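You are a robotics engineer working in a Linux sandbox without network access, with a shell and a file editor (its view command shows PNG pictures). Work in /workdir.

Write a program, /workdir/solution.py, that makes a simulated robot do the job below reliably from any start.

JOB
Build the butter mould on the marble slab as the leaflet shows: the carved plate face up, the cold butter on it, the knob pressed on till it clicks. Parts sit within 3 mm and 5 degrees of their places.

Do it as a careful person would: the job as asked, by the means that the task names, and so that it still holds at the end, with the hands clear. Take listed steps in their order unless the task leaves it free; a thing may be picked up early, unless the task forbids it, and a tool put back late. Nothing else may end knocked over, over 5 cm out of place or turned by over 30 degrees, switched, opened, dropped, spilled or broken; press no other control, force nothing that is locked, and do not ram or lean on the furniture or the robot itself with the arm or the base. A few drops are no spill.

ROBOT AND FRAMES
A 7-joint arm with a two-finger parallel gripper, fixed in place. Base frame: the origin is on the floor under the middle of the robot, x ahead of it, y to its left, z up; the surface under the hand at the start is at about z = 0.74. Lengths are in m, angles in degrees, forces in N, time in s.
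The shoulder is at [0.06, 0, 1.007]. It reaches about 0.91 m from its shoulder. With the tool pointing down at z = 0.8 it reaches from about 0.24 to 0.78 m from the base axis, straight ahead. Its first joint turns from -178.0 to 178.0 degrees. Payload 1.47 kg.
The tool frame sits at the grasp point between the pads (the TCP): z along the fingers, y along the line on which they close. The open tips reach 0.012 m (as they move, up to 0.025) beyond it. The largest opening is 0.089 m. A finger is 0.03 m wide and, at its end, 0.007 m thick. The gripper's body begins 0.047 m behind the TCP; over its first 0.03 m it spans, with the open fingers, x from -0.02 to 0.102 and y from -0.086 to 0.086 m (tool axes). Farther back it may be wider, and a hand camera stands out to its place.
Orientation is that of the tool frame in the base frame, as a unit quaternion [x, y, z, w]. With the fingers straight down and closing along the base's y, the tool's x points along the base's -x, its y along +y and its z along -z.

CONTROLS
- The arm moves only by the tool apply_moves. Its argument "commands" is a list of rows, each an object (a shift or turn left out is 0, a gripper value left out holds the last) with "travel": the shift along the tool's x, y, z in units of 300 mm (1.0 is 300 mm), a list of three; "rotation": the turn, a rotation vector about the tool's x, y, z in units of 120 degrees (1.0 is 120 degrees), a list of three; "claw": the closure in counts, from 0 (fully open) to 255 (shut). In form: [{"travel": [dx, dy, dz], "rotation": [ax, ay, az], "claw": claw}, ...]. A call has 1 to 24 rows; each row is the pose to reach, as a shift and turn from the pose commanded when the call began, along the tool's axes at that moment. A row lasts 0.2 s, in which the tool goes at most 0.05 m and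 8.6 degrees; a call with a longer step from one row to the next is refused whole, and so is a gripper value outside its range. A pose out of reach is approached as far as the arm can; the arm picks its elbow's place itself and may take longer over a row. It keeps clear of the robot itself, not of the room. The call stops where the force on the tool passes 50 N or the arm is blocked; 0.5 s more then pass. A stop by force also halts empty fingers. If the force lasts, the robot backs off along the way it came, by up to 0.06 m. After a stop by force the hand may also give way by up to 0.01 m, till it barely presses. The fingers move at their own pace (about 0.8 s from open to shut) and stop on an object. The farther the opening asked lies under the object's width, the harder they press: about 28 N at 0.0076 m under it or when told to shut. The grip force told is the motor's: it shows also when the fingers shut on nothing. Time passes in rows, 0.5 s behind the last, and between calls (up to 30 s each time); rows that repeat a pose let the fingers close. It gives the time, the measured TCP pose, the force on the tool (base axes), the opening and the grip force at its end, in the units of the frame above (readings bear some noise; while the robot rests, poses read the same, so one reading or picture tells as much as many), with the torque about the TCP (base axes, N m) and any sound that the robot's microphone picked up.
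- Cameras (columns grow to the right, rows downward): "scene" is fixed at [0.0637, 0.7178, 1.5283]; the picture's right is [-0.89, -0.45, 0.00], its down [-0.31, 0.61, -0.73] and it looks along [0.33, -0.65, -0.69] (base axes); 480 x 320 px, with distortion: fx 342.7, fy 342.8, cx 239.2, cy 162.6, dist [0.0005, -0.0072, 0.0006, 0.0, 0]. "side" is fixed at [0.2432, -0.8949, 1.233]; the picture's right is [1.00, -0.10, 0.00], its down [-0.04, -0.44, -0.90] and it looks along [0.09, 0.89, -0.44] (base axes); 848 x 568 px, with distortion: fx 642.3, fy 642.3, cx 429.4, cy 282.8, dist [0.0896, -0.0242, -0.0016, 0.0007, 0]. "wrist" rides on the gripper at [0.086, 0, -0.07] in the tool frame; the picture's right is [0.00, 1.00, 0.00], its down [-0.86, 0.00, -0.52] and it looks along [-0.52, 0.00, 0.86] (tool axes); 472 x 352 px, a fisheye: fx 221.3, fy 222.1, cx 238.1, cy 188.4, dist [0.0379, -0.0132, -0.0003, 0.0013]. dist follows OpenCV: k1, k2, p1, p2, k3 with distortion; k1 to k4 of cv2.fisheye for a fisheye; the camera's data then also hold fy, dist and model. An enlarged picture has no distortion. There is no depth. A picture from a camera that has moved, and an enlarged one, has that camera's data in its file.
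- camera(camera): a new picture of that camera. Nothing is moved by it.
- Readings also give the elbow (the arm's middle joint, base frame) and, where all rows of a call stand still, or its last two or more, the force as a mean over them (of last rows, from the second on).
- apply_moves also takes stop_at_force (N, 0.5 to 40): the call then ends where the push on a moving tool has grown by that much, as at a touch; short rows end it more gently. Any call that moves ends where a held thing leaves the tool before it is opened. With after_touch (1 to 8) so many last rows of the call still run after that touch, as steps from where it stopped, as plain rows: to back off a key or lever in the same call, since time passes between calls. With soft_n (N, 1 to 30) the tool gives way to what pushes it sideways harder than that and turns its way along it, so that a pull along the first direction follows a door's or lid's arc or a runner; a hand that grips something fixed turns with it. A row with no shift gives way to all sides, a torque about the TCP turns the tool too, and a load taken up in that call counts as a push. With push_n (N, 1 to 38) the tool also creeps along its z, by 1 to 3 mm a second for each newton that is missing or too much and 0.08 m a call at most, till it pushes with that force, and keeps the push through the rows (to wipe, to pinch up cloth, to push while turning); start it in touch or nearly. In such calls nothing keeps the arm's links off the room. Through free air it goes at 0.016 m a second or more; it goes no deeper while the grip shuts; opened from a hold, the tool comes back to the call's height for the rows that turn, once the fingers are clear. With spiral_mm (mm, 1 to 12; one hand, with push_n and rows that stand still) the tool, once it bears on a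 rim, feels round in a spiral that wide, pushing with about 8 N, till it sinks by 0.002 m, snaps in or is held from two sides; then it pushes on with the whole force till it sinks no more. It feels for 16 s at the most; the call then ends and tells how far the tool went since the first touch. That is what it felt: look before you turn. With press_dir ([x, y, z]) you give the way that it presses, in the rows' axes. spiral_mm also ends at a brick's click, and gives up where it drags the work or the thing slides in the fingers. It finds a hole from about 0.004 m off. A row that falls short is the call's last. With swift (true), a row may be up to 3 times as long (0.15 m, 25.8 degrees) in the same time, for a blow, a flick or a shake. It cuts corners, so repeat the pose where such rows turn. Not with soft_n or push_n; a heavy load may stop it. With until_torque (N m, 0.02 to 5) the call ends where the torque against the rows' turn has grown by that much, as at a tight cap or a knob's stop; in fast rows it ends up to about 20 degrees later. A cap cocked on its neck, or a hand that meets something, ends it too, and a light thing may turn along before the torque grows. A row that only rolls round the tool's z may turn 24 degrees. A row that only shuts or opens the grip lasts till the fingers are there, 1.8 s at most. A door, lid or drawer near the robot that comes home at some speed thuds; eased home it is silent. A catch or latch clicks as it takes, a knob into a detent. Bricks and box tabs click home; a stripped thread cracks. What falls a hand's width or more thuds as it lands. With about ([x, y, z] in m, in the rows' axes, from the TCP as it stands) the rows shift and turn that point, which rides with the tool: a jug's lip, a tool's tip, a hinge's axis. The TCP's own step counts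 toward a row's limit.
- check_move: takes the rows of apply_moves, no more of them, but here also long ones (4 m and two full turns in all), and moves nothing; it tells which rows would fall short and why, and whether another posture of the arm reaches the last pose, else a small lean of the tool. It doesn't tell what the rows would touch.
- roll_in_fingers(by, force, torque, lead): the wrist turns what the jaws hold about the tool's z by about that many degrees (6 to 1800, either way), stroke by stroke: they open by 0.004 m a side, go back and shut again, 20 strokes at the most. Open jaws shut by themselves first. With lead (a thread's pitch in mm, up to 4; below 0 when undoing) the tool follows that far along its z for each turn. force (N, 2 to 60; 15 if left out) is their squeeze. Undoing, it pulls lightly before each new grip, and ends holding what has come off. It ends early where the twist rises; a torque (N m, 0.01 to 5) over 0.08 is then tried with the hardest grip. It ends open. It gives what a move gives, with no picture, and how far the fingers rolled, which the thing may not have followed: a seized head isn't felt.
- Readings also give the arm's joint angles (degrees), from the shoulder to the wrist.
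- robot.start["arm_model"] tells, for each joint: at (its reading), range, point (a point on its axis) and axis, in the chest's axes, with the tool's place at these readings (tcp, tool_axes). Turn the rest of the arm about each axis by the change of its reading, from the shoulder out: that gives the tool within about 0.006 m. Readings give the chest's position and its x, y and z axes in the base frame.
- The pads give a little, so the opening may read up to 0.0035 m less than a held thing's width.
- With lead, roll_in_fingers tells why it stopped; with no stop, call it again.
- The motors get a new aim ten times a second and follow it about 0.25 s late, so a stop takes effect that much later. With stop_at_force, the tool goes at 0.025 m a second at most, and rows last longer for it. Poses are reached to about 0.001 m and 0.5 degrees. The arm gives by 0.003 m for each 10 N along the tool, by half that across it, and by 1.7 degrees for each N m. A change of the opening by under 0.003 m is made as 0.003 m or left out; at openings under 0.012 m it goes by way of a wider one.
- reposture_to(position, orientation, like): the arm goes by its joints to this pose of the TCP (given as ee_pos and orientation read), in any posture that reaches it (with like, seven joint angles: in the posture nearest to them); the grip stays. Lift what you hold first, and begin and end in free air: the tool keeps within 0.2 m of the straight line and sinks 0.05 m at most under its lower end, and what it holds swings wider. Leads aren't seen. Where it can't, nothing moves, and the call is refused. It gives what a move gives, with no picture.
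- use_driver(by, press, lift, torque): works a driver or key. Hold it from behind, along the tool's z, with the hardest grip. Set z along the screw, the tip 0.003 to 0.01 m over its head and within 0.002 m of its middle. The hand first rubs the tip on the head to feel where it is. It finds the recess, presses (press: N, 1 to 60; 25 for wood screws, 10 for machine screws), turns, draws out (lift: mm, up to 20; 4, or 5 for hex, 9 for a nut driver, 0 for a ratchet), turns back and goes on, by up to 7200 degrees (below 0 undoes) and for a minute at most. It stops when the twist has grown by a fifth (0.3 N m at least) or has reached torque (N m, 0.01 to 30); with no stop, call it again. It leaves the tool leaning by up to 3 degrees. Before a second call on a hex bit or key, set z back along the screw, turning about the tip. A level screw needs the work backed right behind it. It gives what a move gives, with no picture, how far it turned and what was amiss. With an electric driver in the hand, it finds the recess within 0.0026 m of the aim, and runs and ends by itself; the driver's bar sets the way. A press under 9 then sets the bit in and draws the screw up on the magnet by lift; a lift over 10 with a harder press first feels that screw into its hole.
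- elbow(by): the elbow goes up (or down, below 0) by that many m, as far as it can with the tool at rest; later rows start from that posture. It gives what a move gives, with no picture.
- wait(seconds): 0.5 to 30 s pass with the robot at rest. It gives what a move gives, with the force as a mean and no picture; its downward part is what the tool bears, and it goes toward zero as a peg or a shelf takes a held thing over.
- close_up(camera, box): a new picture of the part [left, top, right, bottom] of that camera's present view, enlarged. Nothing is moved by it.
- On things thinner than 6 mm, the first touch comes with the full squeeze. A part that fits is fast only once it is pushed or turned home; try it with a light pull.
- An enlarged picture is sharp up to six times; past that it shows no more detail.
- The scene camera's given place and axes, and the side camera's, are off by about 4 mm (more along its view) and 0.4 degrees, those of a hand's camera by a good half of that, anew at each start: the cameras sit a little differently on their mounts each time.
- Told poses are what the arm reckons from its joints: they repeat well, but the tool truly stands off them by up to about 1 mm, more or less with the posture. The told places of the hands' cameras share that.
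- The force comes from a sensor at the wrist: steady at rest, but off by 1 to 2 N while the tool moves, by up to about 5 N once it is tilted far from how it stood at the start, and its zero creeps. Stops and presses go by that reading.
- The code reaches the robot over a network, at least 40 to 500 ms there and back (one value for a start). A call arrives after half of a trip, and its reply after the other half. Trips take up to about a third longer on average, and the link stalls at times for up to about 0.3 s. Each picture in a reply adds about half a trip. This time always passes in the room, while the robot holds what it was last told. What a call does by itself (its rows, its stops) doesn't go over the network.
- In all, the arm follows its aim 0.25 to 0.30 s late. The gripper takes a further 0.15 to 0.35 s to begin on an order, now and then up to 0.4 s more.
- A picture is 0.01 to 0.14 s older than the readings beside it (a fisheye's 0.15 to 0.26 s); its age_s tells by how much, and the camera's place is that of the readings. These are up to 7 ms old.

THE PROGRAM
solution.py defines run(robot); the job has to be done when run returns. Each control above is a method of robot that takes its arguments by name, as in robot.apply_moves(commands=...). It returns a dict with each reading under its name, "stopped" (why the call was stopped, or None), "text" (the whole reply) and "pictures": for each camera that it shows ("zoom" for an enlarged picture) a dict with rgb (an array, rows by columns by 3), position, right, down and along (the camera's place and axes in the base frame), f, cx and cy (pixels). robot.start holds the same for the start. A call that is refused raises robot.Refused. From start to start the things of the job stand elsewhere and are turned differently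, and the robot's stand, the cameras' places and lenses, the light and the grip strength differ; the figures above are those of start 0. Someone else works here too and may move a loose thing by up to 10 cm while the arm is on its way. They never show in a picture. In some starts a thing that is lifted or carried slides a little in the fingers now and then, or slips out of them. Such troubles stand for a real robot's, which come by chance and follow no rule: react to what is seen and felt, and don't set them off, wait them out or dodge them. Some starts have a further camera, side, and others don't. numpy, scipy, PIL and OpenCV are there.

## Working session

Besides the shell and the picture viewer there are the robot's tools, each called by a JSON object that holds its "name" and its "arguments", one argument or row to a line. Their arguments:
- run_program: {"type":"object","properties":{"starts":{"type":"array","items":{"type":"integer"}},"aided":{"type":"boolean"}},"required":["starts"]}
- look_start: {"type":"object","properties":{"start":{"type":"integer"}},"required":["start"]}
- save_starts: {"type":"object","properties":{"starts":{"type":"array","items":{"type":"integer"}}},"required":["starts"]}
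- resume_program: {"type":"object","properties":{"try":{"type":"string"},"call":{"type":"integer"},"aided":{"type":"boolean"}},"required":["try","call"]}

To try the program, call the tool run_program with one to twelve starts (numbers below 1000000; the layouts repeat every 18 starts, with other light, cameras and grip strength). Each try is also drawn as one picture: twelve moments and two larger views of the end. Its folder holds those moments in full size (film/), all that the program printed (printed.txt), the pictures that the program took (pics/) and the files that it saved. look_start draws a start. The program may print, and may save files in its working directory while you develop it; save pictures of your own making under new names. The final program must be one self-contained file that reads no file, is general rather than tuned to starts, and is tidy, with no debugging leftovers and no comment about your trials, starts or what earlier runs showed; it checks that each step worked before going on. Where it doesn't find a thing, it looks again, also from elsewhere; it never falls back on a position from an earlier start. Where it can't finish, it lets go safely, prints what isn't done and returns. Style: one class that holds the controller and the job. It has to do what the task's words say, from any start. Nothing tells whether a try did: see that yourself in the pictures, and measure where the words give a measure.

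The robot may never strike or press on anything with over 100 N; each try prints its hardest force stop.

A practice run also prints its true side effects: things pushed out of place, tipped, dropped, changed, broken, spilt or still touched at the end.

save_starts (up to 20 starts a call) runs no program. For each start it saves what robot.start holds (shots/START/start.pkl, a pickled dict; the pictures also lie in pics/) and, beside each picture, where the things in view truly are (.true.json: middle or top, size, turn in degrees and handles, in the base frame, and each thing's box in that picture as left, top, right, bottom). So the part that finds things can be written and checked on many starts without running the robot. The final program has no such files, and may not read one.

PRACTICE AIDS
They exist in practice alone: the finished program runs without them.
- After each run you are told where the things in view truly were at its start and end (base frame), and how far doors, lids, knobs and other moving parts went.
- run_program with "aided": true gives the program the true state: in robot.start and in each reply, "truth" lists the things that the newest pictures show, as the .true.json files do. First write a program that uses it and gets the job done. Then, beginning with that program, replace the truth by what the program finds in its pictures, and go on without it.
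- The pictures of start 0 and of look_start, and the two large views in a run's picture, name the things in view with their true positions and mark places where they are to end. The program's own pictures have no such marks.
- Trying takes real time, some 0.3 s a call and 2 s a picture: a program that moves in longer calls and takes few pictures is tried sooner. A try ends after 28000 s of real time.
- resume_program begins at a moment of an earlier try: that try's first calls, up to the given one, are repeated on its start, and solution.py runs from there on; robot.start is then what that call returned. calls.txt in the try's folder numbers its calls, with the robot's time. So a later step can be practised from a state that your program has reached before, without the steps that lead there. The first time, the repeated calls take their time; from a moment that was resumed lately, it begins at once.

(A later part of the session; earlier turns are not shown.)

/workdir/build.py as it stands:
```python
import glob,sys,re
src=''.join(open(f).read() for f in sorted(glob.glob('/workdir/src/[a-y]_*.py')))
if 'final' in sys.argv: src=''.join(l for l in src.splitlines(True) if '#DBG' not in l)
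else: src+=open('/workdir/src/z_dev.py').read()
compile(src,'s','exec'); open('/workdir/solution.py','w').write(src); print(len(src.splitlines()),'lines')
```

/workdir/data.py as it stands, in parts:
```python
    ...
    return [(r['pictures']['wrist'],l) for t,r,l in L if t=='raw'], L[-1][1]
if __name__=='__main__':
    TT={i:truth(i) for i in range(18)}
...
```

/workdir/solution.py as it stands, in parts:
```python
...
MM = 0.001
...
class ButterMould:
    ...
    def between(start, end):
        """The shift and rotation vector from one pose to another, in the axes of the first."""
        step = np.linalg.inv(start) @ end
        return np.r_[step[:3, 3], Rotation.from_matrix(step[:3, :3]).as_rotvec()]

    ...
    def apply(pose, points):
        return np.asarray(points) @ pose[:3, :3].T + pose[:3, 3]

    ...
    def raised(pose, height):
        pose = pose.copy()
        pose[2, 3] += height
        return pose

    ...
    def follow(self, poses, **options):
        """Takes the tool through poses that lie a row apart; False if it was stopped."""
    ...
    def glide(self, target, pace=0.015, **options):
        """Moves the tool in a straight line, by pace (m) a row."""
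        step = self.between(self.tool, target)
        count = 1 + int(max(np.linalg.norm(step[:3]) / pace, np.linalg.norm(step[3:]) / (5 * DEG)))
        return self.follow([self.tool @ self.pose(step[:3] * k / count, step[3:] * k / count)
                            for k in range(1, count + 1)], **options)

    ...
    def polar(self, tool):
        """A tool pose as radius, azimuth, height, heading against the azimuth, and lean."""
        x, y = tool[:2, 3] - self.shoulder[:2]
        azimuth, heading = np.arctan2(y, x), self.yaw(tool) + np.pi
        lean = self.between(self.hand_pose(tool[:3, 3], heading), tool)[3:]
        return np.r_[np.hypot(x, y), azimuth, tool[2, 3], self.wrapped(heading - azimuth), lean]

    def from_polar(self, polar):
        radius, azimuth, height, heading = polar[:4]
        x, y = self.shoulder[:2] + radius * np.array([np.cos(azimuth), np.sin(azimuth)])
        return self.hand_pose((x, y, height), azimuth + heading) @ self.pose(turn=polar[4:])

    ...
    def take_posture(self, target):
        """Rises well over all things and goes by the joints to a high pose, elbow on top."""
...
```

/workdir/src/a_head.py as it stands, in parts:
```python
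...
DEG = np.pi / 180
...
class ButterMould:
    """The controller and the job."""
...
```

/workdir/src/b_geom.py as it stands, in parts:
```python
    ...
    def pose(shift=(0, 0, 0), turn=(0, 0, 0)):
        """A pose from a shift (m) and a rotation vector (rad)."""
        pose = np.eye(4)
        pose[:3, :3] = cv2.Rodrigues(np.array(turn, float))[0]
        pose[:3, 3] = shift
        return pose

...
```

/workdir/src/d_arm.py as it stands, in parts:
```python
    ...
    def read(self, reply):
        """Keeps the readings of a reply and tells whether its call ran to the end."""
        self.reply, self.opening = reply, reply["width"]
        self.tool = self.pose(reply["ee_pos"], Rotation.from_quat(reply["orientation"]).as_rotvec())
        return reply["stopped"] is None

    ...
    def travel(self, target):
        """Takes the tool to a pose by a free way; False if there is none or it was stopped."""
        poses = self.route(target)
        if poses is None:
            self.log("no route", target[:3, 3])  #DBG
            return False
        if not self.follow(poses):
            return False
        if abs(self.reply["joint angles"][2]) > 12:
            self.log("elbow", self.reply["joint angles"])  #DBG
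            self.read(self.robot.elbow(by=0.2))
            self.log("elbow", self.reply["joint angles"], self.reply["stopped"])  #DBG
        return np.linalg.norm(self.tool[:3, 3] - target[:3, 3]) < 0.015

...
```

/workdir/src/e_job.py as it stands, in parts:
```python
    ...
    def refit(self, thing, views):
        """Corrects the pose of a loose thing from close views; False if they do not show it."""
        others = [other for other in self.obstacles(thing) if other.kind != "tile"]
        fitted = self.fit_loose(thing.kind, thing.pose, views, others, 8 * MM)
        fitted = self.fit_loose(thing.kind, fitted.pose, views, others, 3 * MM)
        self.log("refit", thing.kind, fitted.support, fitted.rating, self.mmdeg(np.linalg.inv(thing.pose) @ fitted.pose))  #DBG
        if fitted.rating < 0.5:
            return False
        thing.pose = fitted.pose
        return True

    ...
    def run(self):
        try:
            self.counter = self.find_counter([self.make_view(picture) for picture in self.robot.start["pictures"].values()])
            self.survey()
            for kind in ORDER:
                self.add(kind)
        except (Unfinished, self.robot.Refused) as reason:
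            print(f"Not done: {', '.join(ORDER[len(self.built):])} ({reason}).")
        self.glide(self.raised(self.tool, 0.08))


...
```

{"name": "run_program", "arguments": {
  "starts": [2],
  "aided": true
}}

```text
start 2: the program ran to its end; ended at 312 s after 199 calls; force stops 0; side effects: none; picture: runs/009_start2/film.png
truly, at the start (base frame, m): marble slab middle [0.529, -0.078, 0.761], turned 1.0 degrees; grooved side middle [0.486, 0.152, 0.773], turned 48.0 degrees; end board middle [0.599, 0.105, 0.773], turned -93.0 degrees; brass staple middle [0.551, -0.228, 0.752], turned 72.0 degrees; grooved side middle [0.439, 0.324, 0.773], turned 134.0 degrees; end board middle [0.575, 0.029, 0.773], turned -85.0 degrees; brass staple middle [0.654, -0.346, 0.752], turned -125.0 degrees; carved plate middle [0.445, -0.333, 0.746], turned 30.0 degrees; cold butter middle [0.411, -0.55, 0.766], turned 46.0 degrees; pressing block middle [0.544, -0.338, 0.756], turned -89.0 degrees; wooden knob middle [0.363, -0.231, 0.757], turned 168.0 degrees; leaflet middle [0.846, -0.01, 0.873], turned -83.0 degrees
truly, at the end (base frame, m): marble slab middle [0.529, -0.078, 0.761], turned 1.0 degrees; grooved side middle [0.486, 0.152, 0.773], turned 48.0 degrees; end board middle [0.599, 0.105, 0.773], turned -93.0 degrees; brass staple middle [0.551, -0.228, 0.752], turned 72.0 degrees; grooved side middle [0.439, 0.324, 0.773], turned 134.0 degrees; end board middle [0.575, 0.029, 0.773], turned -85.0 degrees; brass staple middle [0.654, -0.346, 0.752], turned -125.0 degrees; carved plate middle [0.445, -0.333, 0.746], turned 30.0 degrees; cold butter middle [0.411, -0.55, 0.766], turned 46.0 degrees; pressing block middle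 [0.544, -0.338, 0.756], turned -89.0 degrees; wooden knob middle [0.363, -0.231, 0.757], turned 168.0 degrees
Not done: plate, butter, side, side, end, end, staple, staple, block, knob (the plate could not be built in).
```

```bash
cd /workdir; cut -c1-330 runs/009_start2/log.txt
```

```text
   6 elbow [-42.3, 22.6, 14.2, 72.7, 6.6, 87.2, -99.4]
   7 elbow [-42.3, 22.6, 14.2, 72.8, 6.6, 87.1, -99.4] None
   9 elbow [-28.4, 23.3, 21.5, 72.7, 3.3, 87.1, -97.7]
  10 elbow [-28.4, 23.2, 21.5, 72.7, 3.4, 87.1, -97.7] None
  12 elbow [-14.3, 24.5, 28.6, 72.0, 0.4, 87.3, -95.5]
  13 elbow [-14.3, 24.6, 28.5, 72.0, 0.4, 87.3, -95.5] None
  15 elbow [-2.0, 26.0, 38.3, 72.7, -3.8, 87.1, -93.1]
  16 elbow [11.1, 22.9, 19.2, 72.8, 4.6, 87.0, -98.0] None
  18 elbow [24.3, 23.9, 27.4, 73.0, 1.1, 86.9, -96.5]
  19 elbow [24.2, 23.9, 27.4, 73.0, 1.2, 86.9, -96.5] None
  21 elbow [12.8, -28.2, 16.9, 126.2, 18.6, 86.6, -119.4]
  22 elbow [12.7, -28.2, 17.0, 126.2, 18.6, 86.5, -119.4] None
  28 elbow [-24.2, -28.7, -19.4, 126.6, 2.6, 83.1, -102.8]
  29 elbow [-24.2, -28.7, -19.4, 126.6, 2.6, 83.1, -102.8] None
  31 elbow [-38.8, -32.1, -29.3, 126.9, -3.2, 83.1, -96.4]
  32 elbow [-49.6, -29.4, -21.4, 126.8, 1.5, 83.1, -101.3] None
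  41 calibrated 4 [1.82 -1.13 2.39 -0.18 0.28 -0.12] [529.08 -79.50 740.05 -0.01 -0.01 0.82]
  41 survey leaflet:0.75@0.841,-0.011 butter:0.89@0.412,-0.548 tile:0.86@0.426,-0.479 staple:0.84@0.551,-0.230 staple:0.83@0.653,-0.347 rest:0.81@0.561,-0.460 side:0.81@0.439,0.323 end:0.78@0.574,0.027 end:0.78@0.599,0.104 plate:0.77@0.446,-0.334 side:0.76@0.485,0.151 knob:0.74@0.363,-0.233 block:0.69@0.543,-0.339
  41 PLAN plate 0.106 [0.00 0.00 25.12 180.00 0.00 0.00] 0.068 0 0
  45 refit plate 0.947 0.585 [-1.09 0.30 1.02 -0.00 -0.04 0.09]
  47 refit plate 0.945 0.178 [0.18 0.03 0.25 0.00 -0.01 0.07]
  54 elbow [-41.2, 22.9, 14.2, 72.1, 6.6, 87.6, -99.4]
  55 elbow [-41.2, 22.9, 14.2, 72.1, 6.5, 87.7, -99.4] None
  57 elbow [-27.6, 23.1, 21.5, 72.9, 3.8, 87.0, -97.8]
  58 elbow [-27.6, 23.2, 21.5, 72.7, 3.8, 87.0, -97.7] None
  60 elbow [-13.5, 24.0, 28.7, 73.2, 0.4, 86.7, -96.0]
  61 elbow [-13.5, 24.0, 28.7, 73.2, 0.5, 86.6, -96.0] None
  63 elbow [0.9, 25.6, 35.6, 72.4, -2.7, 87.2, -94.0]
  64 elbow [11.8, 23.4, 19.9, 72.3, 4.0, 87.2, -98.0] None
  66 elbow [25.2, 24.3, 28.0, 72.3, 0.7, 87.2, -95.8]
  67 elbow [25.1, 24.3, 28.0, 72.3, 0.7, 87.2, -95.8] None
  69 elbow [12.9, -27.8, 17.4, 125.6, 18.9, 87.3, -119.7]
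  70 elbow [12.9, -27.7, 17.5, 125.6, 18.9, 87.4, -119.7] None
  76 elbow [-24.2, -28.6, -18.7, 126.7, 3.0, 83.3, -102.7]
  77 elbow [-24.2, -28.6, -18.6, 126.7, 2.9, 83.3, -102.7] None
  79 elbow [-36.7, -31.8, -30.2, 126.4, -3.1, 83.4, -96.7]
  80 elbow [-47.4, -29.1, -22.4, 126.7, 1.4, 83.0, -101.1] None
  81 survey leaflet:0.75@0.841,-0.011 staple:0.86@0.551,-0.229 butter:0.84@0.412,-0.550 staple:0.82@0.653,-0.346 side:0.82@0.439,0.323 tile:0.80@0.425,-0.479 rest:0.79@0.561,-0.460 end:0.78@0.575,0.027 end:0.77@0.599,0.104 side:0.77@0.485,0.151 knob:0.74@0.363,-0.232 plate:0.72@0.446,-0.334 block:0.67@0.543,-0.338
  81 PLAN plate 0.105 [0.00 0.00 25.12 180.00 0.00 0.00] 0.068 0 0
  84 refit plate 0.95 0.604 [-2.02 0.32 0.62 0.01 -0.02 0.54]
  86 refit plate 0.948 0.177 [0.36 -0.32 0.17 0.01 -0.00 -0.00]
  93 elbow [-41.0, 22.8, 14.0, 72.3, 6.4, 87.6, -99.4]
  94 elbow [-41.0, 22.8, 14.0, 72.3, 6.4, 87.6, -99.3] None
  96 elbow [-27.4, 23.1, 21.4, 73.0, 3.6, 86.8, -97.9]
  97 elbow [-27.4, 23.1, 21.4, 73.0, 3.6, 86.8, -97.9] None
  99 elbow [-13.5, 24.2, 28.5, 72.7, 0.7, 86.9, -95.9]
 100 elbow [-13.5, 24.2, 28.5, 72.8, 0.7, 86.9, -95.9] None
 102 elbow [1.1, 25.8, 35.5, 72.1, -2.8, 87.7, -94.0]
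 103 elbow [10.7, 23.7, 21.5, 72.0, 3.3, 87.7, -97.6] None
 105 elbow [26.3, 24.1, 26.3, 72.2, 1.6, 87.3, -96.3]
 106 elbow [26.2, 24.1, 26.3, 72.3, 1.7, 87.3, -96.4] None
 108 elbow [14.8, -28.0, 16.2, 126.2, 18.3, 86.6, -119.4]
 109 elbow [14.8, -28.0, 16.2, 126.1, 18.3, 86.6, -119.4] None
 115 elbow [-22.8, -29.2, -19.8, 127.0, 2.4, 82.9, -102.1]
 116 elbow [-22.8, -29.2, -19.7, 127.0, 2.4, 83.0, -102.1] None
 118 elbow [-36.9, -32.2, -29.8, 126.8, -3.5, 83.2, -96.3]
 119 elbow [-48.6, -29.2, -21.3, 126.7, 1.5, 83.1, -101.6] None
 120 survey leaflet:0.75@0.841,-0.011 butter:0.86@0.412,-0.549 staple:0.86@0.551,-0.229 side:0.82@0.439,0.323 tile:0.82@0.425,-0.478 rest:0.81@0.561,-0.460 staple:0.80@0.653,-0.346 end:0.80@0.575,0.027 end:0.78@0.599,0.104 side:0.78@0.485,0.151 knob:0.75@0.363,-0.232 plate:0.73@0.446,-0.334 block:0.69@0.543,-0.338
 120 PLAN plate 0.106 [0.00 0.00 25.12 180.00 0.00 0.00] 0.068 0 0
 123 refit plate 0.948 0.609 [-1.99 0.53 0.71 -0.00 -0.02 0.39]
 125 refit plate 0.952 0.148 [-0.19 -0.31 0.59 -0.00 0.02 -0.04]
 132 elbow [-41.1, 22.8, 14.1, 72.3, 6.6, 87.6, -99.5]
 133 elbow [-41.2, 22.8, 14.1, 72.3, 6.6, 87.6, -99.5] None
 135 elbow [-27.4, 23.4, 21.5, 72.6, 3.4, 87.1, -97.9]
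 136 elbow [-27.4, 23.3, 21.4, 72.7, 3.5, 87.1, -97.9] None
 138 elbow [-13.3, 24.2, 28.6, 72.6, 0.5, 86.9, -95.6]
 139 elbow [-13.4, 24.2, 28.6, 72.7, 0.6, 86.9, -95.6] None
 141 elbow [0.8, 25.4, 35.7, 72.8, -2.4, 87.0, -94.3]
 142 elbow [14.4, 22.8, 16.0, 72.5, 5.9, 87.3, -99.2] None
 144 elbow [27.5, 23.5, 24.4, 73.1, 2.3, 86.7, -96.7]
 145 elbow [27.5, 23.4, 24.4, 73.1, 2.4, 86.7, -96.8] None
 147 elbow [18.9, -27.2, 13.0, 125.9, 16.6, 86.2, -117.9]
 148 elbow [18.9, -27.2, 13.0, 125.9, 16.6, 86.2, -117.9] None
 154 elbow [-19.1, -30.0, -22.5, 127.1, 0.9, 83.0, -100.5]
 155 elbow [-38.8, -27.4, -7.4, 126.9, 8.2, 83.7, -108.3] None
 157 elbow [-52.4, -28.8, -18.5, 127.0, 2.9, 83.1, -102.7]
 158 elbow [-52.4, -28.8, -18.5, 127.0, 2.9, 83.1, -102.7] None
 159 survey leaflet:0.75@0.841,-0.011 staple:0.86@0.551,-0.229 staple:0.82@0.653,-0.346 side:0.81@0.439,0.323 rest:0.81@0.561,-0.460 butter:0.80@0.412,-0.550 tile:0.79@0.426,-0.479 end:0.78@0.575,0.028 end:0.78@0.599,0.104 side:0.76@0.485,0.151 plate:0.75@0.446,-0.334 knob:0.75@0.363,-0.233 block:0.67@0.544,-0.339
 159 PLAN plate 0.106 [0.00 0.00 25.12 180.00 0.00 0.00] 0.068 0 0
 162 refit plate 0.949 0.571 [-1.35 0.37 1.24 -0.01 -0.02 0.41]
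 164 refit plate 0.947 0.138 [0.07 -0.13 0.70 -0.00 0.05 -0.01]
 171 elbow [-41.0, 23.0, 14.0, 72.1, 6.5, 87.7, -99.4]
 172 elbow [-41.0, 23.0, 14.0, 72.1, 6.5, 87.7, -99.4] None
 174 elbow [-27.1, 23.3, 21.3, 72.5, 3.4, 87.3, -97.3]
 175 elbow [-27.2, 23.3, 21.3, 72.5, 3.4, 87.2, -97.4] None
 177 elbow [-13.5, 24.2, 28.6, 72.8, 0.9, 87.0, -96.3]
 178 elbow [-13.6, 24.2, 28.6, 72.8, 0.9, 87.0, -96.3] None
 180 elbow [1.2, 25.4, 35.4, 72.6, -3.0, 87.1, -93.8]
 181 elbow [14.3, 22.8, 16.6, 72.7, 5.0, 87.0, -98.6] None
 183 elbow [27.2, 23.9, 25.0, 72.3, 2.1, 87.3, -96.7]
 184 elbow [27.1, 23.9, 25.0, 72.3, 2.1, 87.3, -96.7] None
 186 elbow [18.4, -27.2, 13.2, 125.9, 17.1, 86.6, -118.3]
 187 elbow [18.4, -27.1, 13.2, 125.8, 17.0, 86.6, -118.3] None
 193 elbow [-19.5, -29.4, -22.1, 126.8, 1.2, 83.2, -101.1]
 194 elbow [-38.8, -27.1, -7.4, 126.8, 8.2, 83.7, -108.1] None
 196 elbow [-52.1, -28.5, -18.8, 126.6, 2.9, 83.1, -103.3]
 197 elbow [-52.1, -28.5, -18.8, 126.6, 2.9, 83.1, -103.3] None
 198 survey leaflet:0.75@0.841,-0.011 staple:0.87@0.551,-0.230 staple:0.82@0.653,-0.348 side:0.82@0.439,0.323 end:0.79@0.575,0.027 butter:0.79@0.413,-0.549 tile:0.78@0.426,-0.479 rest:0.76@0.561,-0.460 side:0.76@0.485,0.151 end:0.75@0.599,0.104 plate:0.74@0.446,-0.334 knob:0.72@0.363,-0.232 block:0.69@0.544,-0.339
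cpu 88
```

```bash
cd /workdir; cat > tap.py <<'E'
import pickle,cv2,glob,numpy as np,sys
def load(run):
    C=pickle.load(open(glob.glob(f'/workdir/runs/{run}*/tap.pkl')[0],'rb'))
    for n,k,r in C:
        for p in r.get('pictures',{}).values(): p['rgb']=cv2.imdecode(p['rgb'],cv2.IMREAD_COLOR)
    return C
def sheet(ims,cols=4,size=(472,400)):
    out=[]
    for t,im in ims:
        s=min(size[0]/im.shape[1],size[1]/im.shape[0]); im=cv2.resize(im,None,fx=s,fy=s,interpolation=cv2.INTER_AREA)
        c=np.zeros((size[1],size[0],3),np.uint8); c[:im.shape[0],:im.shape[1]]=im; cv2.putText(c,str(t),(4,18),0,.6,(0,255,255),2); out.append(c)
    cols=min(cols,len(out))
    while len(out)%cols: out.append(out[0]*0)
    cv2.imwrite('/workdir/v/a.png',np.vstack([np.hstack(out[i:i+cols]) for i in range(0,len(out),cols)]))
if __name__=='__main__':
    C=load(sys.argv[1]); ims=[]
    for a in sys.argv[2:]:
        lo,hi=map(int,a.split('-')) if '-' in a else (int(a),int(a))
        ims+=[(i,p['rgb'][...,::-1]) for i in range(lo,min(hi+1,len(C))) for p in C[i][2].get('pictures',{}).values()]
    sheet(ims,size=(400,400))
E
python3 tap.py 009 39-47
python3 - <<'E'
p='/workdir/src/e_job.py'; s=open(p).read()
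s=s.replace("if fitted.rating < 0.5:","if fitted.support < 0.6:")
open(p,'w').write(s)
p='/workdir/src/d_arm.py'; s=open(p).read()
s=s.replace('[2]) > 12:','[2]) > 40:')
open(p,'w').write(s)
E
python3 build.py
```

```text
1193 lines
```

View /workdir/v/a.png

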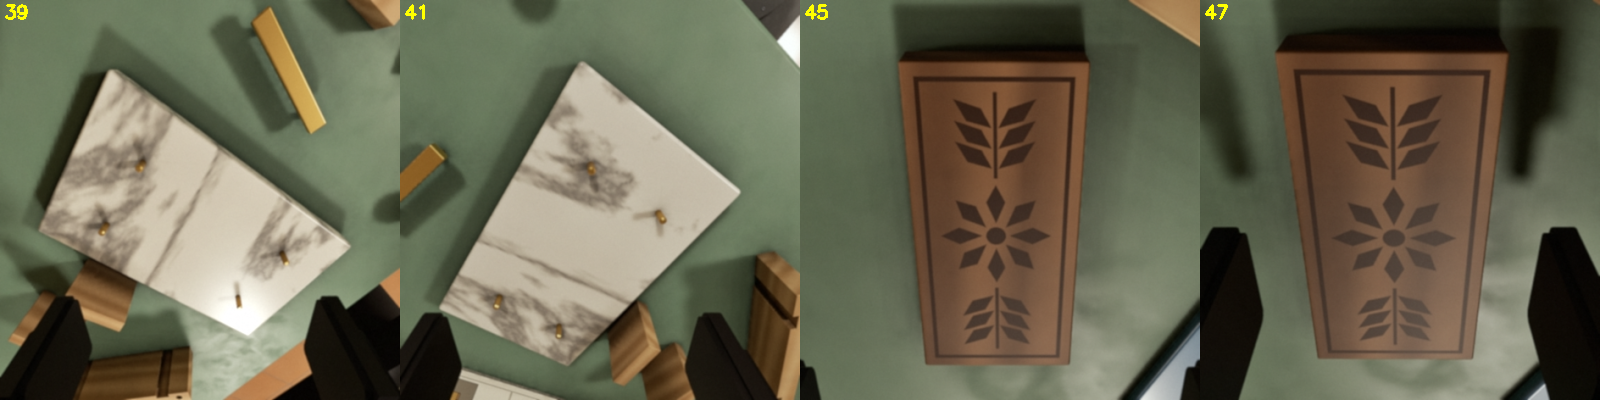

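{"name": "run_program", "arguments": {
  "starts": [2],
  "aided": true
}}

```text
start 2: the program ran to its end; ended at 130 s after 84 calls; force stops 0; side effects: bm butter is still touched; picture: runs/010_start2/film.png
truly, at the start (base frame, m): marble slab middle [0.529, -0.078, 0.761], turned 1.0 degrees; grooved side middle [0.486, 0.152, 0.773], turned 48.0 degrees; end board middle [0.599, 0.105, 0.773], turned -93.0 degrees; brass staple middle [0.551, -0.228, 0.752], turned 72.0 degrees; grooved side middle [0.439, 0.324, 0.773], turned 134.0 degrees; end board middle [0.575, 0.029, 0.773], turned -85.0 degrees; brass staple middle [0.654, -0.346, 0.752], turned -125.0 degrees; carved plate middle [0.445, -0.333, 0.746], turned 30.0 degrees; cold butter middle [0.411, -0.55, 0.766], turned 46.0 degrees; pressing block middle [0.544, -0.338, 0.756], turned -89.0 degrees; wooden knob middle [0.363, -0.231, 0.757], turned 168.0 degrees; leaflet middle [0.846, -0.01, 0.873], turned -83.0 degrees
truly, at the end (base frame, m): marble slab middle [0.529, -0.078, 0.761], turned 1.0 degrees; grooved side middle [0.486, 0.152, 0.773], turned 48.0 degrees; end board middle [0.599, 0.105, 0.773], turned -93.0 degrees; brass staple middle [0.551, -0.228, 0.752], turned 72.0 degrees; grooved side middle [0.439, 0.324, 0.773], turned 134.0 degrees; end board middle [0.575, 0.029, 0.773], turned -85.0 degrees; brass staple middle [0.654, -0.346, 0.752], turned -125.0 degrees; carved plate middle [0.529, -0.079, 0.77], turned 1.0 degrees; cold butter middle [0.541, -0.253, 0.925], turned 129.0 degrees; pressing block middle [0.544, -0.338, 0.756], turned -89.0 degrees; wooden knob middle [0.363, -0.231, 0.757], turned 168.0 degrees; staple rest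 middle [0.56, -0.46, 0.751], turned -90.0 degrees; butter tile middle [0.426, -0.478, 0.743], turned -87.0 degrees; leaflet middle [0.846, -0.01, 0.873], turned -83.0 degrees
Not done: butter, side, side, end, end, staple, staple, block, knob (the butter does not go in).
```

```bash
cd /workdir; cut -c1-250 runs/010_start2/log.txt
```

```text
  14 elbow [12.7, 27.6, 44.8, 72.7, -7.0, 87.3, -91.8]
  15 elbow [22.0, 24.4, 30.6, 72.7, -0.1, 87.1, -95.9] None
  34 calibrated 4 [1.54 -1.08 2.53 -0.20 0.32 -0.14] [528.96 -79.67 740.05 0.00 0.00 0.91]
  34 survey leaflet:0.74@0.840,-0.011 butter:0.88@0.412,-0.549 tile:0.87@0.426,-0.479 staple:0.83@0.551,-0.230 staple:0.83@0.653,-0.348 rest:0.82@0.561,-0.460 side:0.82@0.439,0.323 plate:0.77@0.445,-0.334 end:0.77@0.599,0.104 end:0.77@0.575,0.027 kno
  34 PLAN plate 0.106 [0.00 0.00 25.12 180.00 0.00 0.00] 0.068 0 0
  38 refit plate 0.949 0.599 [-1.10 0.51 0.94 0.00 -0.01 0.05]
  40 refit plate 0.939 0.165 [0.29 0.10 0.41 -0.01 0.02 0.09]
  41 at grasp [0.32 -0.25 0.17 -0.13 0.06 -0.14]
  42 grip 50 25.5
  46 sight 0.902 [0.52 -0.74 -0.99 0.00 0.04 0.15] 0.869 [-0.03 0.17 -0.54 -0.00 -0.00 0.19]
  55 settle 0.4 0.525
  58 sight 0.892 [-0.32 -0.00 0.32 -0.03 -0.08 0.20] 0.829 [-0.17 0.22 0.08 -0.00 0.02 -0.04]
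  67 settle 0.4 0.579
  68 stopped stopped in row 3: the force on the tool changed by as much as was asked; the commanded pose now lies on the row's line, as far along as the tool got [0.5285, -0.0788, 0.7888] [0.1, -0.1, 0.2]
  68 lowered -0.414 [0.1, -0.1, 0.2] [0.01, 0.02, -0.01]
  72   measure plate 0.95 [0.05 -0.09 24.09 -0.14 -0.20 0.02]
  72 confirm plate [0.05 -0.09 0.09 -0.14 -0.20 0.02]
  72 PLAN butter 0.153 [-0.00 -0.00 37.52 0.00 180.00 0.00] 0.065 0 180
  76 refit butter 0.927 0.927 [-1.87 0.51 -1.56 1.22 -0.24 0.34]
  78 refit butter 0.938 0.938 [2.15 0.22 -0.49 0.48 -0.45 0.10]
  80 at grasp [-0.64 0.08 0.38 0.02 -0.07 -0.16]
  81 grip 45.9 2
  83 stopped stopped in row 18: the held thing left the tool; the commanded pose is now the measured one [0.5412, -0.2531, 0.867] [-0.1, 0.0, -1.9]
cpu 20
```

```bash
cd /workdir; python3 - <<'E'
import tap
C=tap.load('010')
for i in list(range(46,69))+list(range(79,85)):
    n,k,r=C[i]
    if 'ee_pos' in r: print(i,r['t'],r['ee_pos'],r['orientation'],r['contact_force'],r['wrist_torque'],r['width'],r['finger_force'],len(k['commands']),[round(x*300,2) for x in k['commands'][-1].get('travel',[])],[round(x*120,2) for x in k['commands'][-1].get('rotation',[])])
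print(C[83][2]['text'])
for i in (44,45,57,70,71,83): print(i,[t for t in C[i][2].get('truth',[]) if 'plate' in t['name'] or 'cold' in t['name']])
E
```

```text
47 83.0 [0.5289, -0.0783, 0.8156] [1.0, 0.006, 0.001, 0.0] [-0.1, -0.1, -0.3] [0.02, -0.01, -0.01] 0.05 25.6 2 [0.0, -0.83, 3.15] [-0.0, -0.12, 0.31]
48 84.0 [0.5292, -0.0783, 0.8168] [1.0, 0.006, 0.001, 0.0] [0.1, -0.1, -0.5] [0.02, 0.01, -0.01] 0.05 25.7 2 [-0.15, 0.33, -0.59] [-0.0, -0.01, -0.18]
49 85.0 [0.5284, -0.0791, 0.8167] [1.0, 0.01, 0.001, 0.0] [0.1, 0.0, -0.6] [0.01, 0.01, -0.01] 0.05 25.4 2 [-0.31, 0.28, 0.21] [-0.0, -0.01, -0.16]
50 85.9 [0.5284, -0.0791, 0.8167] [1.0, 0.01, 0.001, 0.0] [-0.1, -0.1, -0.6] [0.02, -0.01, -0.01] 0.05 24.9 2 [0.18, -0.2, 0.15] [-0.0, -0.01, 0.12]
51 86.9 [0.529, -0.0786, 0.8163] [1.0, 0.006, 0.001, 0.0] [-0.1, 0.0, -0.4] [0.01, -0.01, 0.0] 0.05 25.3 2 [0.15, -0.16, 0.13] [-0.0, -0.0, 0.1]
52 87.9 [0.5289, -0.0786, 0.8164] [1.0, 0.006, 0.001, 0.0] [-0.2, 0.0, -0.4] [0.01, -0.03, 0.0] 0.05 25.6 2 [-0.15, 0.08, -0.07] [-0.0, -0.0, -0.13]
53 88.8 [0.5282, -0.0793, 0.8163] [1.0, 0.011, 0.001, 0.0] [0.1, 0.0, -0.5] [0.02, 0.02, 0.0] 0.05 25.3 2 [-0.1, 0.08, -0.02] [-0.0, -0.0, -0.13]
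54 89.8 [0.5282, -0.0793, 0.8163] [1.0, 0.011, 0.001, 0.0] [0.1, -0.1, -0.6] [0.03, 0.01, 0.0] 0.05 25.2 2 [0.2, -0.21, -0.06] [-0.0, -0.0, 0.12]
55 90.8 [0.5291, -0.0786, 0.8161] [1.0, 0.006, 0.001, 0.0] [0.0, -0.2, -0.6] [0.05, 0.0, 0.0] 0.05 25.3 2 [0.2, -0.21, -0.06] [-0.0, -0.0, 0.12]
56 92.6 [0.5286, -0.0787, 0.793] [1.0, 0.01, 0.001, 0.0] [-0.1, -0.1, -0.4] [0.04, -0.01, -0.02] 0.05 25.0 6 [-0.45, 0.16, 23.65] [-0.0, -0.01, -0.26]
59 93.8 [0.5285, -0.0787, 0.7915] [1.0, 0.006, 0.0, 0.0] [0.0, 0.0, -0.5] [0.0, 0.0, -0.01] 0.05 26.2 2 [0.3, -0.15, 0.79] [0.02, -0.11, 0.44]
60 94.8 [0.5283, -0.0788, 0.7925] [1.0, 0.006, 0.0, 0.0] [0.0, -0.1, -0.6] [0.03, 0.0, -0.01] 0.05 25.3 2 [0.28, -0.1, -0.5] [0.01, 0.0, -0.01]
61 95.8 [0.5301, -0.0782, 0.7921] [1.0, 0.006, 0.0, 0.0] [0.0, -0.1, -0.6] [0.03, 0.0, -0.01] 0.05 25.6 2 [0.36, -0.15, 0.17] [0.01, 0.0, -0.01]
62 96.7 [0.5284, -0.0787, 0.7923] [1.0, 0.006, 0.001, 0.0] [0.0, 0.1, -0.5] [0.0, -0.01, -0.01] 0.05 26.1 2 [-0.72, 0.2, -0.07] [0.01, 0.0, -0.01]
63 97.7 [0.5284, -0.0787, 0.7923] [1.0, 0.006, 0.0, 0.0] [0.1, 0.0, -0.5] [0.02, 0.0, -0.01] 0.05 25.2 2 [0.25, -0.07, 0.04] [0.01, -0.06, -0.01]
64 98.7 [0.53, -0.0785, 0.7918] [1.0, 0.006, 0.0, 0.0] [-0.1, -0.1, -0.6] [0.04, -0.01, 0.0] 0.05 25.6 2 [0.25, -0.07, 0.04] [0.01, 0.0, -0.01]
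65 99.7 [0.5287, -0.0777, 0.7927] [1.0, 0.006, 0.0, 0.0] [-0.2, -0.1, -0.5] [0.04, -0.02, -0.01] 0.05 25.3 2 [-0.55, 0.02, -0.21] [0.01, 0.0, -0.01]
66 100.6 [0.529, -0.0791, 0.7922] [1.0, 0.006, 0.0, 0.0] [0.1, -0.2, -0.7] [0.04, 0.02, -0.01] 0.05 25.2 2 [0.08, 0.34, 0.19] [0.01, 0.0, -0.01]
67 101.6 [0.529, -0.0791, 0.7922] [1.0, 0.006, 0.0, 0.0] [0.1, -0.2, -0.7] [0.05, 0.02, -0.01] 0.05 25.5 2 [-0.04, -0.22, -0.01] [0.01, 0.0, -0.01]
68 102.8 [0.5285, -0.0788, 0.7888] [1.0, 0.006, 0.001, 0.0] [0.1, -0.1, 0.2] [0.01, 0.02, -0.01] 0.05 26.1 3 [0.0, 0.0, 5.49] [-0.0, -0.0, -0.0]
79 118.2 [0.4117, -0.556, 0.8178] [-0.39, 0.919, 0.052, 0.017] [0.1, -0.2, -0.3] [0.03, 0.02, -0.01] 0.0649 0.1 2 [-2.49, 0.06, 0.43] [-0.36, -0.92, -0.38]
80 121.0 [0.4125, -0.5513, 0.7814] [-0.39, 0.919, 0.052, 0.017] [-0.1, -0.3, -0.3] [0.06, -0.02, -0.01] 0.0649 0.1 11 [-0.67, -0.41, 36.3] [-0.02, 0.07, 0.16]
81 122.4 [0.4125, -0.5514, 0.7815] [-0.39, 0.919, 0.052, 0.017] [-0.1, -0.6, 0.2] [0.06, -0.02, -0.01] 0.0459 2.0 2 [] []
82 124.0 [0.4123, -0.5513, 0.8016] [-0.39, 0.919, 0.052, 0.017] [-0.1, -0.2, -2.1] [0.05, -0.02, -0.01] 0.0456 2.5 5 [-1.44, 1.65, -19.88] [-0.0, 0.0, 0.0]
83 128.1 [0.5412, -0.2531, 0.867] [0.905, -0.426, -0.018, 0.007] [-0.1, 0.0, -1.9] [0.02, -0.02, -0.01] 0.0456 2.2 20 [-349.62, 156.18, -27.99] [-2.01, 7.37, -99.53]
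84 130.1 [0.5412, -0.2528, 0.9468] [0.904, -0.426, -0.019, 0.007] [0.1, -0.1, -1.7] [0.03, 0.02, -0.01] 0.0456 2.1 7 [-2.13, 2.24, -79.94] [0.0, 0.0, -0.0]
t: 128.1
ee_pos: [0.5412, -0.2531, 0.867]
orientation: [0.905, -0.426, -0.018, 0.007]
contact_force: [-0.1, 0.0, -1.9]
wrist_torque: [0.02, -0.02, -0.01]
width: 0.0456
finger_force: 2.2
joint angles: [-11.8, 22.4, -17.5, 105.4, 6.9, 55.4, 18.2]
elbow: [0.211, -0.0481, 1.259]
joints allow a turn about the tool's z of: [190.0, -230.0]
chest position: [-0.0, 0.0002, 1.0068]
chest axes: [[1.0, 0.0001, 0.0], [-0.0001, 1.0, 0.0], [0.0, 0.0, 1.0]]
stopped in row 18: the held thing left the tool; the commanded pose is now the measured one
44 [{'name': 'carved plate', 'centre': [0.53, -0.079, 0.801], 'size': [0.102, 0.05, 0.012], 'yaw': 1.0, 'tilt': 0, 'foot_top_z': [0.795, 0.807]}, {'name': 'cold butter', 'centre': [0.411, -0.55, 0.766], 'size': [0.099, 0.047, 0.042], 'yaw': 46.0, 'tilt': 6, 'foot_top_z': [0.74, 0.793]}]
45 [{'name': 'carved plate', 'centre': [0.53, -0.079, 0.801], 'size': [0.102, 0.05, 0.012], 'yaw': 1.0, 'tilt': 0, 'foot_top_z': [0.794, 0.807]}, {'name': 'cold butter', 'centre': [0.411, -0.55, 0.766], 'size': [0.099, 0.047, 0.042], 'yaw': 46.0, 'tilt': 6, 'foot_top_z': [0.74, 0.793]}]
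57 [{'name': 'carved plate', 'centre': [0.529, -0.079, 0.774], 'size': [0.102, 0.05, 0.012], 'yaw': 1.0, 'tilt': 0, 'foot_top_z': [0.768, 0.78]}, {'name': 'cold butter', 'centre': [0.411, -0.55, 0.766], 'size': [0.099, 0.047, 0.042], 'yaw': 46.0, 'tilt': 6, 'foot_top_z': [0.74, 0.793]}]
70 [{'name': 'carved plate', 'centre': [0.529, -0.079, 0.77], 'size': [0.102, 0.05, 0.012], 'yaw': 1.0, 'tilt': 0, 'foot_top_z': [0.764, 0.776]}, {'name': 'cold butter', 'centre': [0.411, -0.55, 0.766], 'size': [0.099, 0.047, 0.042], 'yaw': 46.0, 'tilt': 6, 'foot_top_z': [0.74, 0.793]}]
71 [{'name': 'carved plate', 'centre': [0.529, -0.079, 0.77], 'size': [0.102, 0.05, 0.012], 'yaw': 1.0, 'tilt': 0, 'foot_top_z': [0.764, 0.776]}, {'name': 'cold butter', 'centre': [0.411, -0.55, 0.766], 'size': [0.099, 0.047, 0.042], 'yaw': 46.0, 'tilt': 6, 'foot_top_z': [0.74, 0.793]}]
83 [{'name': 'carved plate', 'centre': [0.529, -0.079, 0.77], 'size': [0.102, 0.05, 0.012], 'yaw': 1.0, 'tilt': 0, 'foot_top_z': [0.764, 0.776]}, {'name': 'cold butter', 'centre': [0.541, -0.254, 0.845], 'size': [0.099, 0.047, 0.042], 'yaw': 130.0, 'tilt': 2, 'foot_top_z': [0.822, 0.868]}]
```

View /workdir/runs/010_start2/film.png

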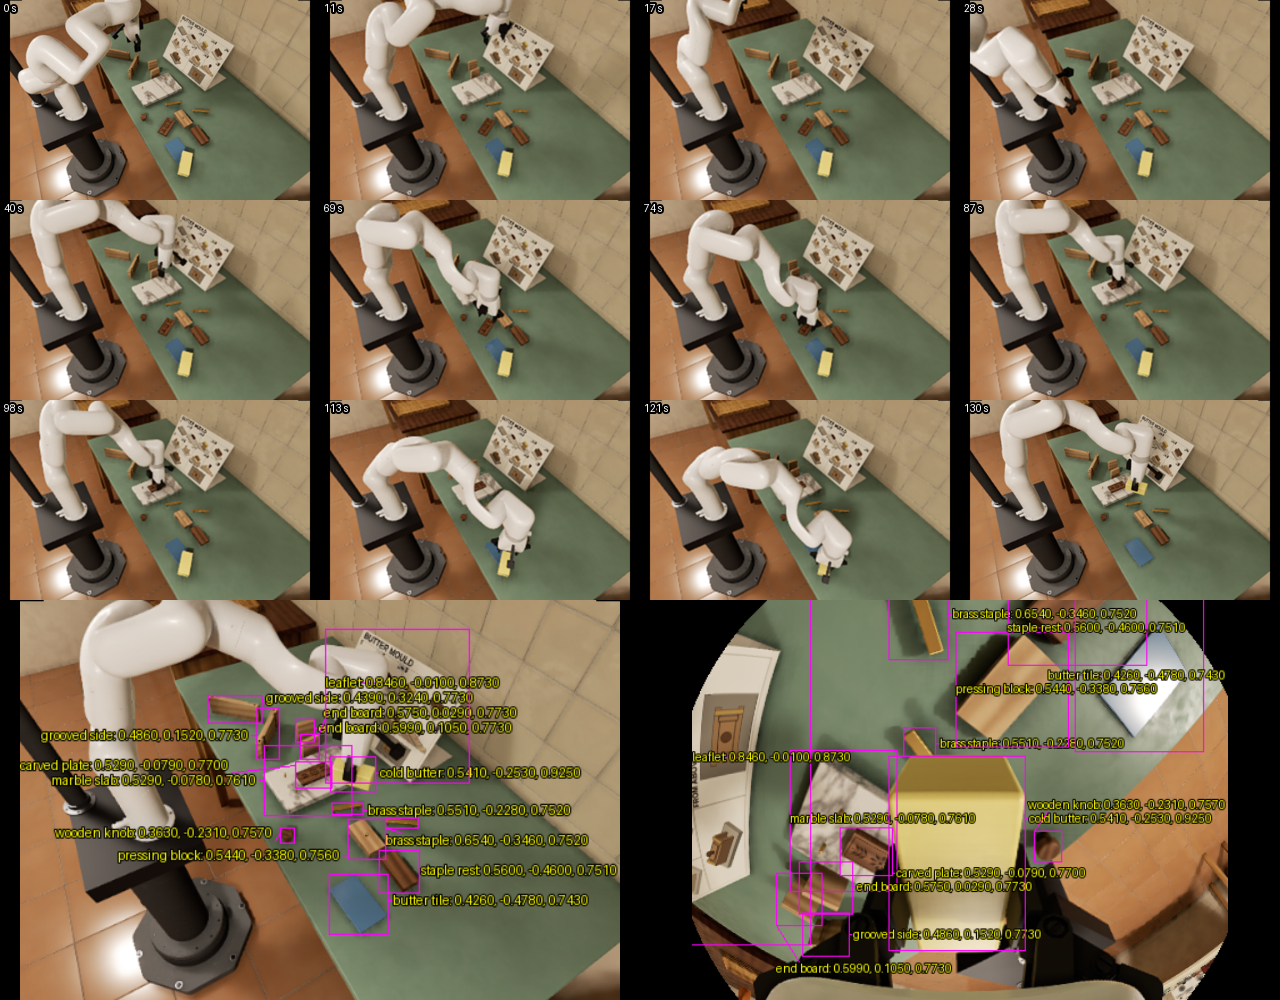

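```bash
cd /workdir; python3 - <<'E'
import tap,numpy as np
from off import *
np.set_printoptions(precision=2,suppress=True,linewidth=170)
C=tap.load('010')
b=ButterMould(SimpleNamespace(start=C[0][2]))
cmd=None
for i in [43]+list(range(46,69)):
    n,k,r=C[i]
    if 'ee_pos' in r:
        b.read(r)
        if cmd is None: cmd=b.tool; ref=b.tool
        else:
            c=k['commands'][-1]; cmd=cmd@b.pose(np.array(c['travel'])*.3,np.array(c['rotation'])*120*DEG)
        print(i,b.mmdeg(np.linalg.inv(ref)@cmd),b.mmdeg(np.linalg.inv(cmd)@b.tool),r['joint angles'],r['elbow'])
E
```

```text
43 [-0.  0. -0. -0. -0. -0.] [-0.  0. -0. -0. -0. -0.] [-27.8, 23.7, -13.6, 119.3, 8.9, 37.8, -78.1] [0.2, -0.0881, 1.255]
47 [ 0.   -0.83  3.15 -0.   -0.12  0.31] [ 202.53 -176.99  -34.55    0.12    0.23   29.74] [-2.5, 14.2, -7.1, 126.6, 2.8, 39.2, -12.2] [0.182, -0.0122, 1.2781]
48 [-0.15 -0.51  2.56 -0.01 -0.13  0.13] [ 203.49 -176.5   -35.19    0.13    0.24   29.93] [-2.5, 14.1, -7.1, 126.6, 2.7, 39.4, -12.2] [0.1812, -0.0119, 1.2791]
49 [-0.46 -0.23  2.77 -0.01 -0.13 -0.03] [ 203.19 -175.94  -35.32    0.13    0.24   29.63] [-2.6, 14.0, -7.1, 126.7, 2.7, 39.3, -12.8] [0.1812, -0.0119, 1.2791]
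50 [-0.28 -0.43  2.92 -0.01 -0.14  0.09] [ 202.64 -176.16  -35.5     0.13    0.25   29.51] [-2.6, 14.0, -7.1, 126.7, 2.7, 39.3, -12.8] [0.1812, -0.0119, 1.2791]
51 [-0.13 -0.59  3.05 -0.01 -0.14  0.18] [ 202.96 -176.46  -35.25    0.14    0.25   29.87] [-2.5, 14.1, -7.1, 126.6, 2.7, 39.3, -12.2] [0.182, -0.012, 1.278]
52 [-0.28 -0.51  2.98 -0.01 -0.15  0.05] [ 203.43 -176.13  -35.3     0.14    0.25   30.  ] [-2.5, 14.1, -7.1, 126.6, 2.7, 39.3, -12.2] [0.182, -0.012, 1.278]
53 [-0.38 -0.43  2.95 -0.02 -0.15 -0.08] [ 202.98 -175.5   -35.19    0.14    0.26   29.56] [-2.6, 14.1, -7.1, 126.7, 2.7, 39.3, -12.8] [0.1811, -0.0121, 1.2789]
54 [-0.18 -0.64  2.89 -0.02 -0.16  0.04] [ 202.39 -175.73  -35.15    0.14    0.26   29.44] [-2.6, 14.1, -7.1, 126.7, 2.7, 39.3, -12.8] [0.1811, -0.0121, 1.2789]
55 [ 0.02 -0.85  2.84 -0.02 -0.16  0.17] [ 202.94 -176.1   -34.91    0.15    0.26   29.89] [-2.5, 14.2, -7.1, 126.6, 2.7, 39.3, -12.1] [0.1819, -0.012, 1.2779]
56 [-0.5  -0.68 26.49 -0.02 -0.17 -0.09] [ 203.79 -175.55  -35.51    0.15    0.27   29.69] [-2.8, 17.0, -6.7, 127.3, 3.4, 35.8, -13.1] [0.195, -0.013, 1.2722]
59 [-0.2  -0.82 27.27 -0.01 -0.28  0.34] [ 201.99 -177.02  -35.14    0.2     0.27   29.71] [-2.7, 17.3, -6.8, 127.2, 3.4, 35.6, -12.7] [0.196, -0.0131, 1.2707]
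60 [ 0.08 -0.93 26.78  0.01 -0.28  0.33] [ 201.53 -176.88  -35.6     0.18    0.28   29.72] [-2.7, 17.1, -6.8, 127.2, 3.4, 35.8, -12.7] [0.196, -0.0129, 1.2719]
61 [ 0.44 -1.07 26.95  0.02 -0.28  0.32] [ 203.06 -176.31  -35.35    0.17    0.28   29.74] [-2.7, 17.3, -6.8, 126.9, 3.4, 35.8, -12.6] [0.1969, -0.013, 1.2711]
62 [-0.28 -0.88 26.88  0.03 -0.28  0.3 ] [ 202.1  -176.9   -35.44    0.13    0.39   29.75] [-2.7, 17.1, -6.8, 127.3, 3.4, 35.7, -12.7] [0.1959, -0.0131, 1.2721]
63 [-0.03 -0.95 26.92  0.04 -0.34  0.29] [ 201.85 -176.8   -35.65    0.17    0.34   29.76] [-2.7, 17.2, -6.8, 127.3, 3.4, 35.7, -12.7] [0.1959, -0.0131, 1.2721]
64 [ 0.22 -1.02 26.97  0.05 -0.34  0.28] [ 203.11 -176.05  -35.18    0.16    0.34   29.77] [-2.7, 17.4, -6.8, 127.0, 3.4, 35.8, -12.6] [0.1967, -0.0129, 1.2711]
65 [-0.33 -1.   26.76  0.06 -0.34  0.27] [ 202.97 -177.39  -35.84    0.15    0.34   29.78] [-2.6, 17.1, -6.8, 127.2, 3.4, 35.8, -12.5] [0.1961, -0.012, 1.272]
66 [-0.25 -0.66 26.95  0.06 -0.34  0.27] [ 202.47 -176.35  -35.5     0.14    0.35   29.79] [-2.8, 17.3, -6.8, 127.1, 3.4, 35.8, -12.7] [0.1959, -0.013, 1.271]
67 [-0.29 -0.89 26.95  0.07 -0.34  0.26] [ 202.54 -176.1   -35.48    0.14    0.35   29.8 ] [-2.8, 17.2, -6.8, 127.1, 3.4, 35.8, -12.7] [0.1959, -0.013, 1.271]
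68 [-0.32 -0.89 32.43  0.07 -0.34  0.26] [ 202.28 -176.62  -37.56    0.11    0.46   29.8 ] [-2.8, 17.6, -6.7, 127.3, 3.5, 35.2, -12.7] [0.1982, -0.0129, 1.2698]
```

```bash
cd /workdir; python3 build.py; cat >> solution.py <<'E'
def run(robot):
    b=ButterMould(robot); out=open('log.txt','w'); rng=np.random.default_rng(1)
    b.take_posture(b.from_polar([.45,-.9,1.08,1.0,0,0,0]))
    corners=np.array([(x,y,.08) for x in(-.04,.04) for y in(-.01,.01)])
    for r,az,hd in((.47,-.9,.3),(.33,-.8,1.5),(.58,-.7,-1.)):
        T0=b.from_polar([r,az,.90,hd,0,0,0]); b.glide(T0,.04)
        for name,off,n in(('z8',[0,0,.008,0],2),('diag1',[.003,.006,.008,.03],1),('diag3',[.003,.006,.008,.03],3),('big2',[.006,.012,.016,.06],2),('neg1',[-.003,.006,.008,.03],1)):
          for rep in range(2):
            T=T0@b.pose(rng.uniform(-.003,.003,3),[0,0,rng.uniform(-.02,.02)]); res=[]
            for it in range(4):
                goal=b.tool@b.pose(*((1 if it==0 else .8)*b.between(b.tool,T)).reshape(2,3))
                P=b.polar(goal); o=np.r_[off,0,0,0]
                b.follow([b.from_polar(P+o)]*2+[b.from_polar(P+o*(1-k/n)) for k in range(1,n+1)])
                res.append(np.abs(b.apply(b.tool,corners)-b.apply(T,corners))[:,:2].max()/MM)
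            b.glide(b.raised(b.tool,-.004),.003,stop_at_force=5)
            e=b.apply(b.tool,corners)-b.apply(T,corners)
            print(r,name,np.round(res,2),'after',round(np.abs(e)[:,:2].max()/MM,2),(e.mean(0)/MM).round(2),file=out)
    out.close()
E
```

```text
1193 lines
```

{"name": "run_program", "arguments": {
  "starts": [2]
}}

```text
start 2: the program ran to its end; ended at 237 s after 156 calls; force stops 0; side effects: none; picture: runs/011_start2/film.png
truly, at the start (base frame, m): marble slab middle [0.529, -0.078, 0.761], turned 1.0 degrees; grooved side middle [0.486, 0.152, 0.773], turned 48.0 degrees; end board middle [0.599, 0.105, 0.773], turned -93.0 degrees; brass staple middle [0.551, -0.228, 0.752], turned 72.0 degrees; grooved side middle [0.439, 0.324, 0.773], turned 134.0 degrees; end board middle [0.575, 0.029, 0.773], turned -85.0 degrees; brass staple middle [0.654, -0.346, 0.752], turned -125.0 degrees; carved plate middle [0.445, -0.333, 0.746], turned 30.0 degrees; cold butter middle [0.411, -0.55, 0.766], turned 46.0 degrees; pressing block middle [0.544, -0.338, 0.756], turned -89.0 degrees; wooden knob middle [0.363, -0.231, 0.757], turned 168.0 degrees; leaflet middle [0.846, -0.01, 0.873], turned -83.0 degrees
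truly, at the end (base frame, m): marble slab middle [0.529, -0.078, 0.761], turned 1.0 degrees; grooved side middle [0.486, 0.152, 0.773], turned 48.0 degrees; end board middle [0.599, 0.105, 0.773], turned -93.0 degrees; brass staple middle [0.551, -0.228, 0.752], turned 72.0 degrees; grooved side middle [0.439, 0.324, 0.773], turned 134.0 degrees; end board middle [0.575, 0.029, 0.773], turned -85.0 degrees; brass staple middle [0.654, -0.346, 0.752], turned -125.0 degrees; carved plate middle [0.445, -0.333, 0.746], turned 30.0 degrees; cold butter middle [0.411, -0.55, 0.766], turned 46.0 degrees; pressing block middle [0.544, -0.338, 0.756], turned -89.0 degrees; wooden knob middle [0.363, -0.231, 0.757], turned 168.0 degrees; staple rest middle [0.56, -0.46, 0.751], turned -90.0 degrees; butter tile middle [0.426, -0.478, 0.743], turned -87.0 degrees
```

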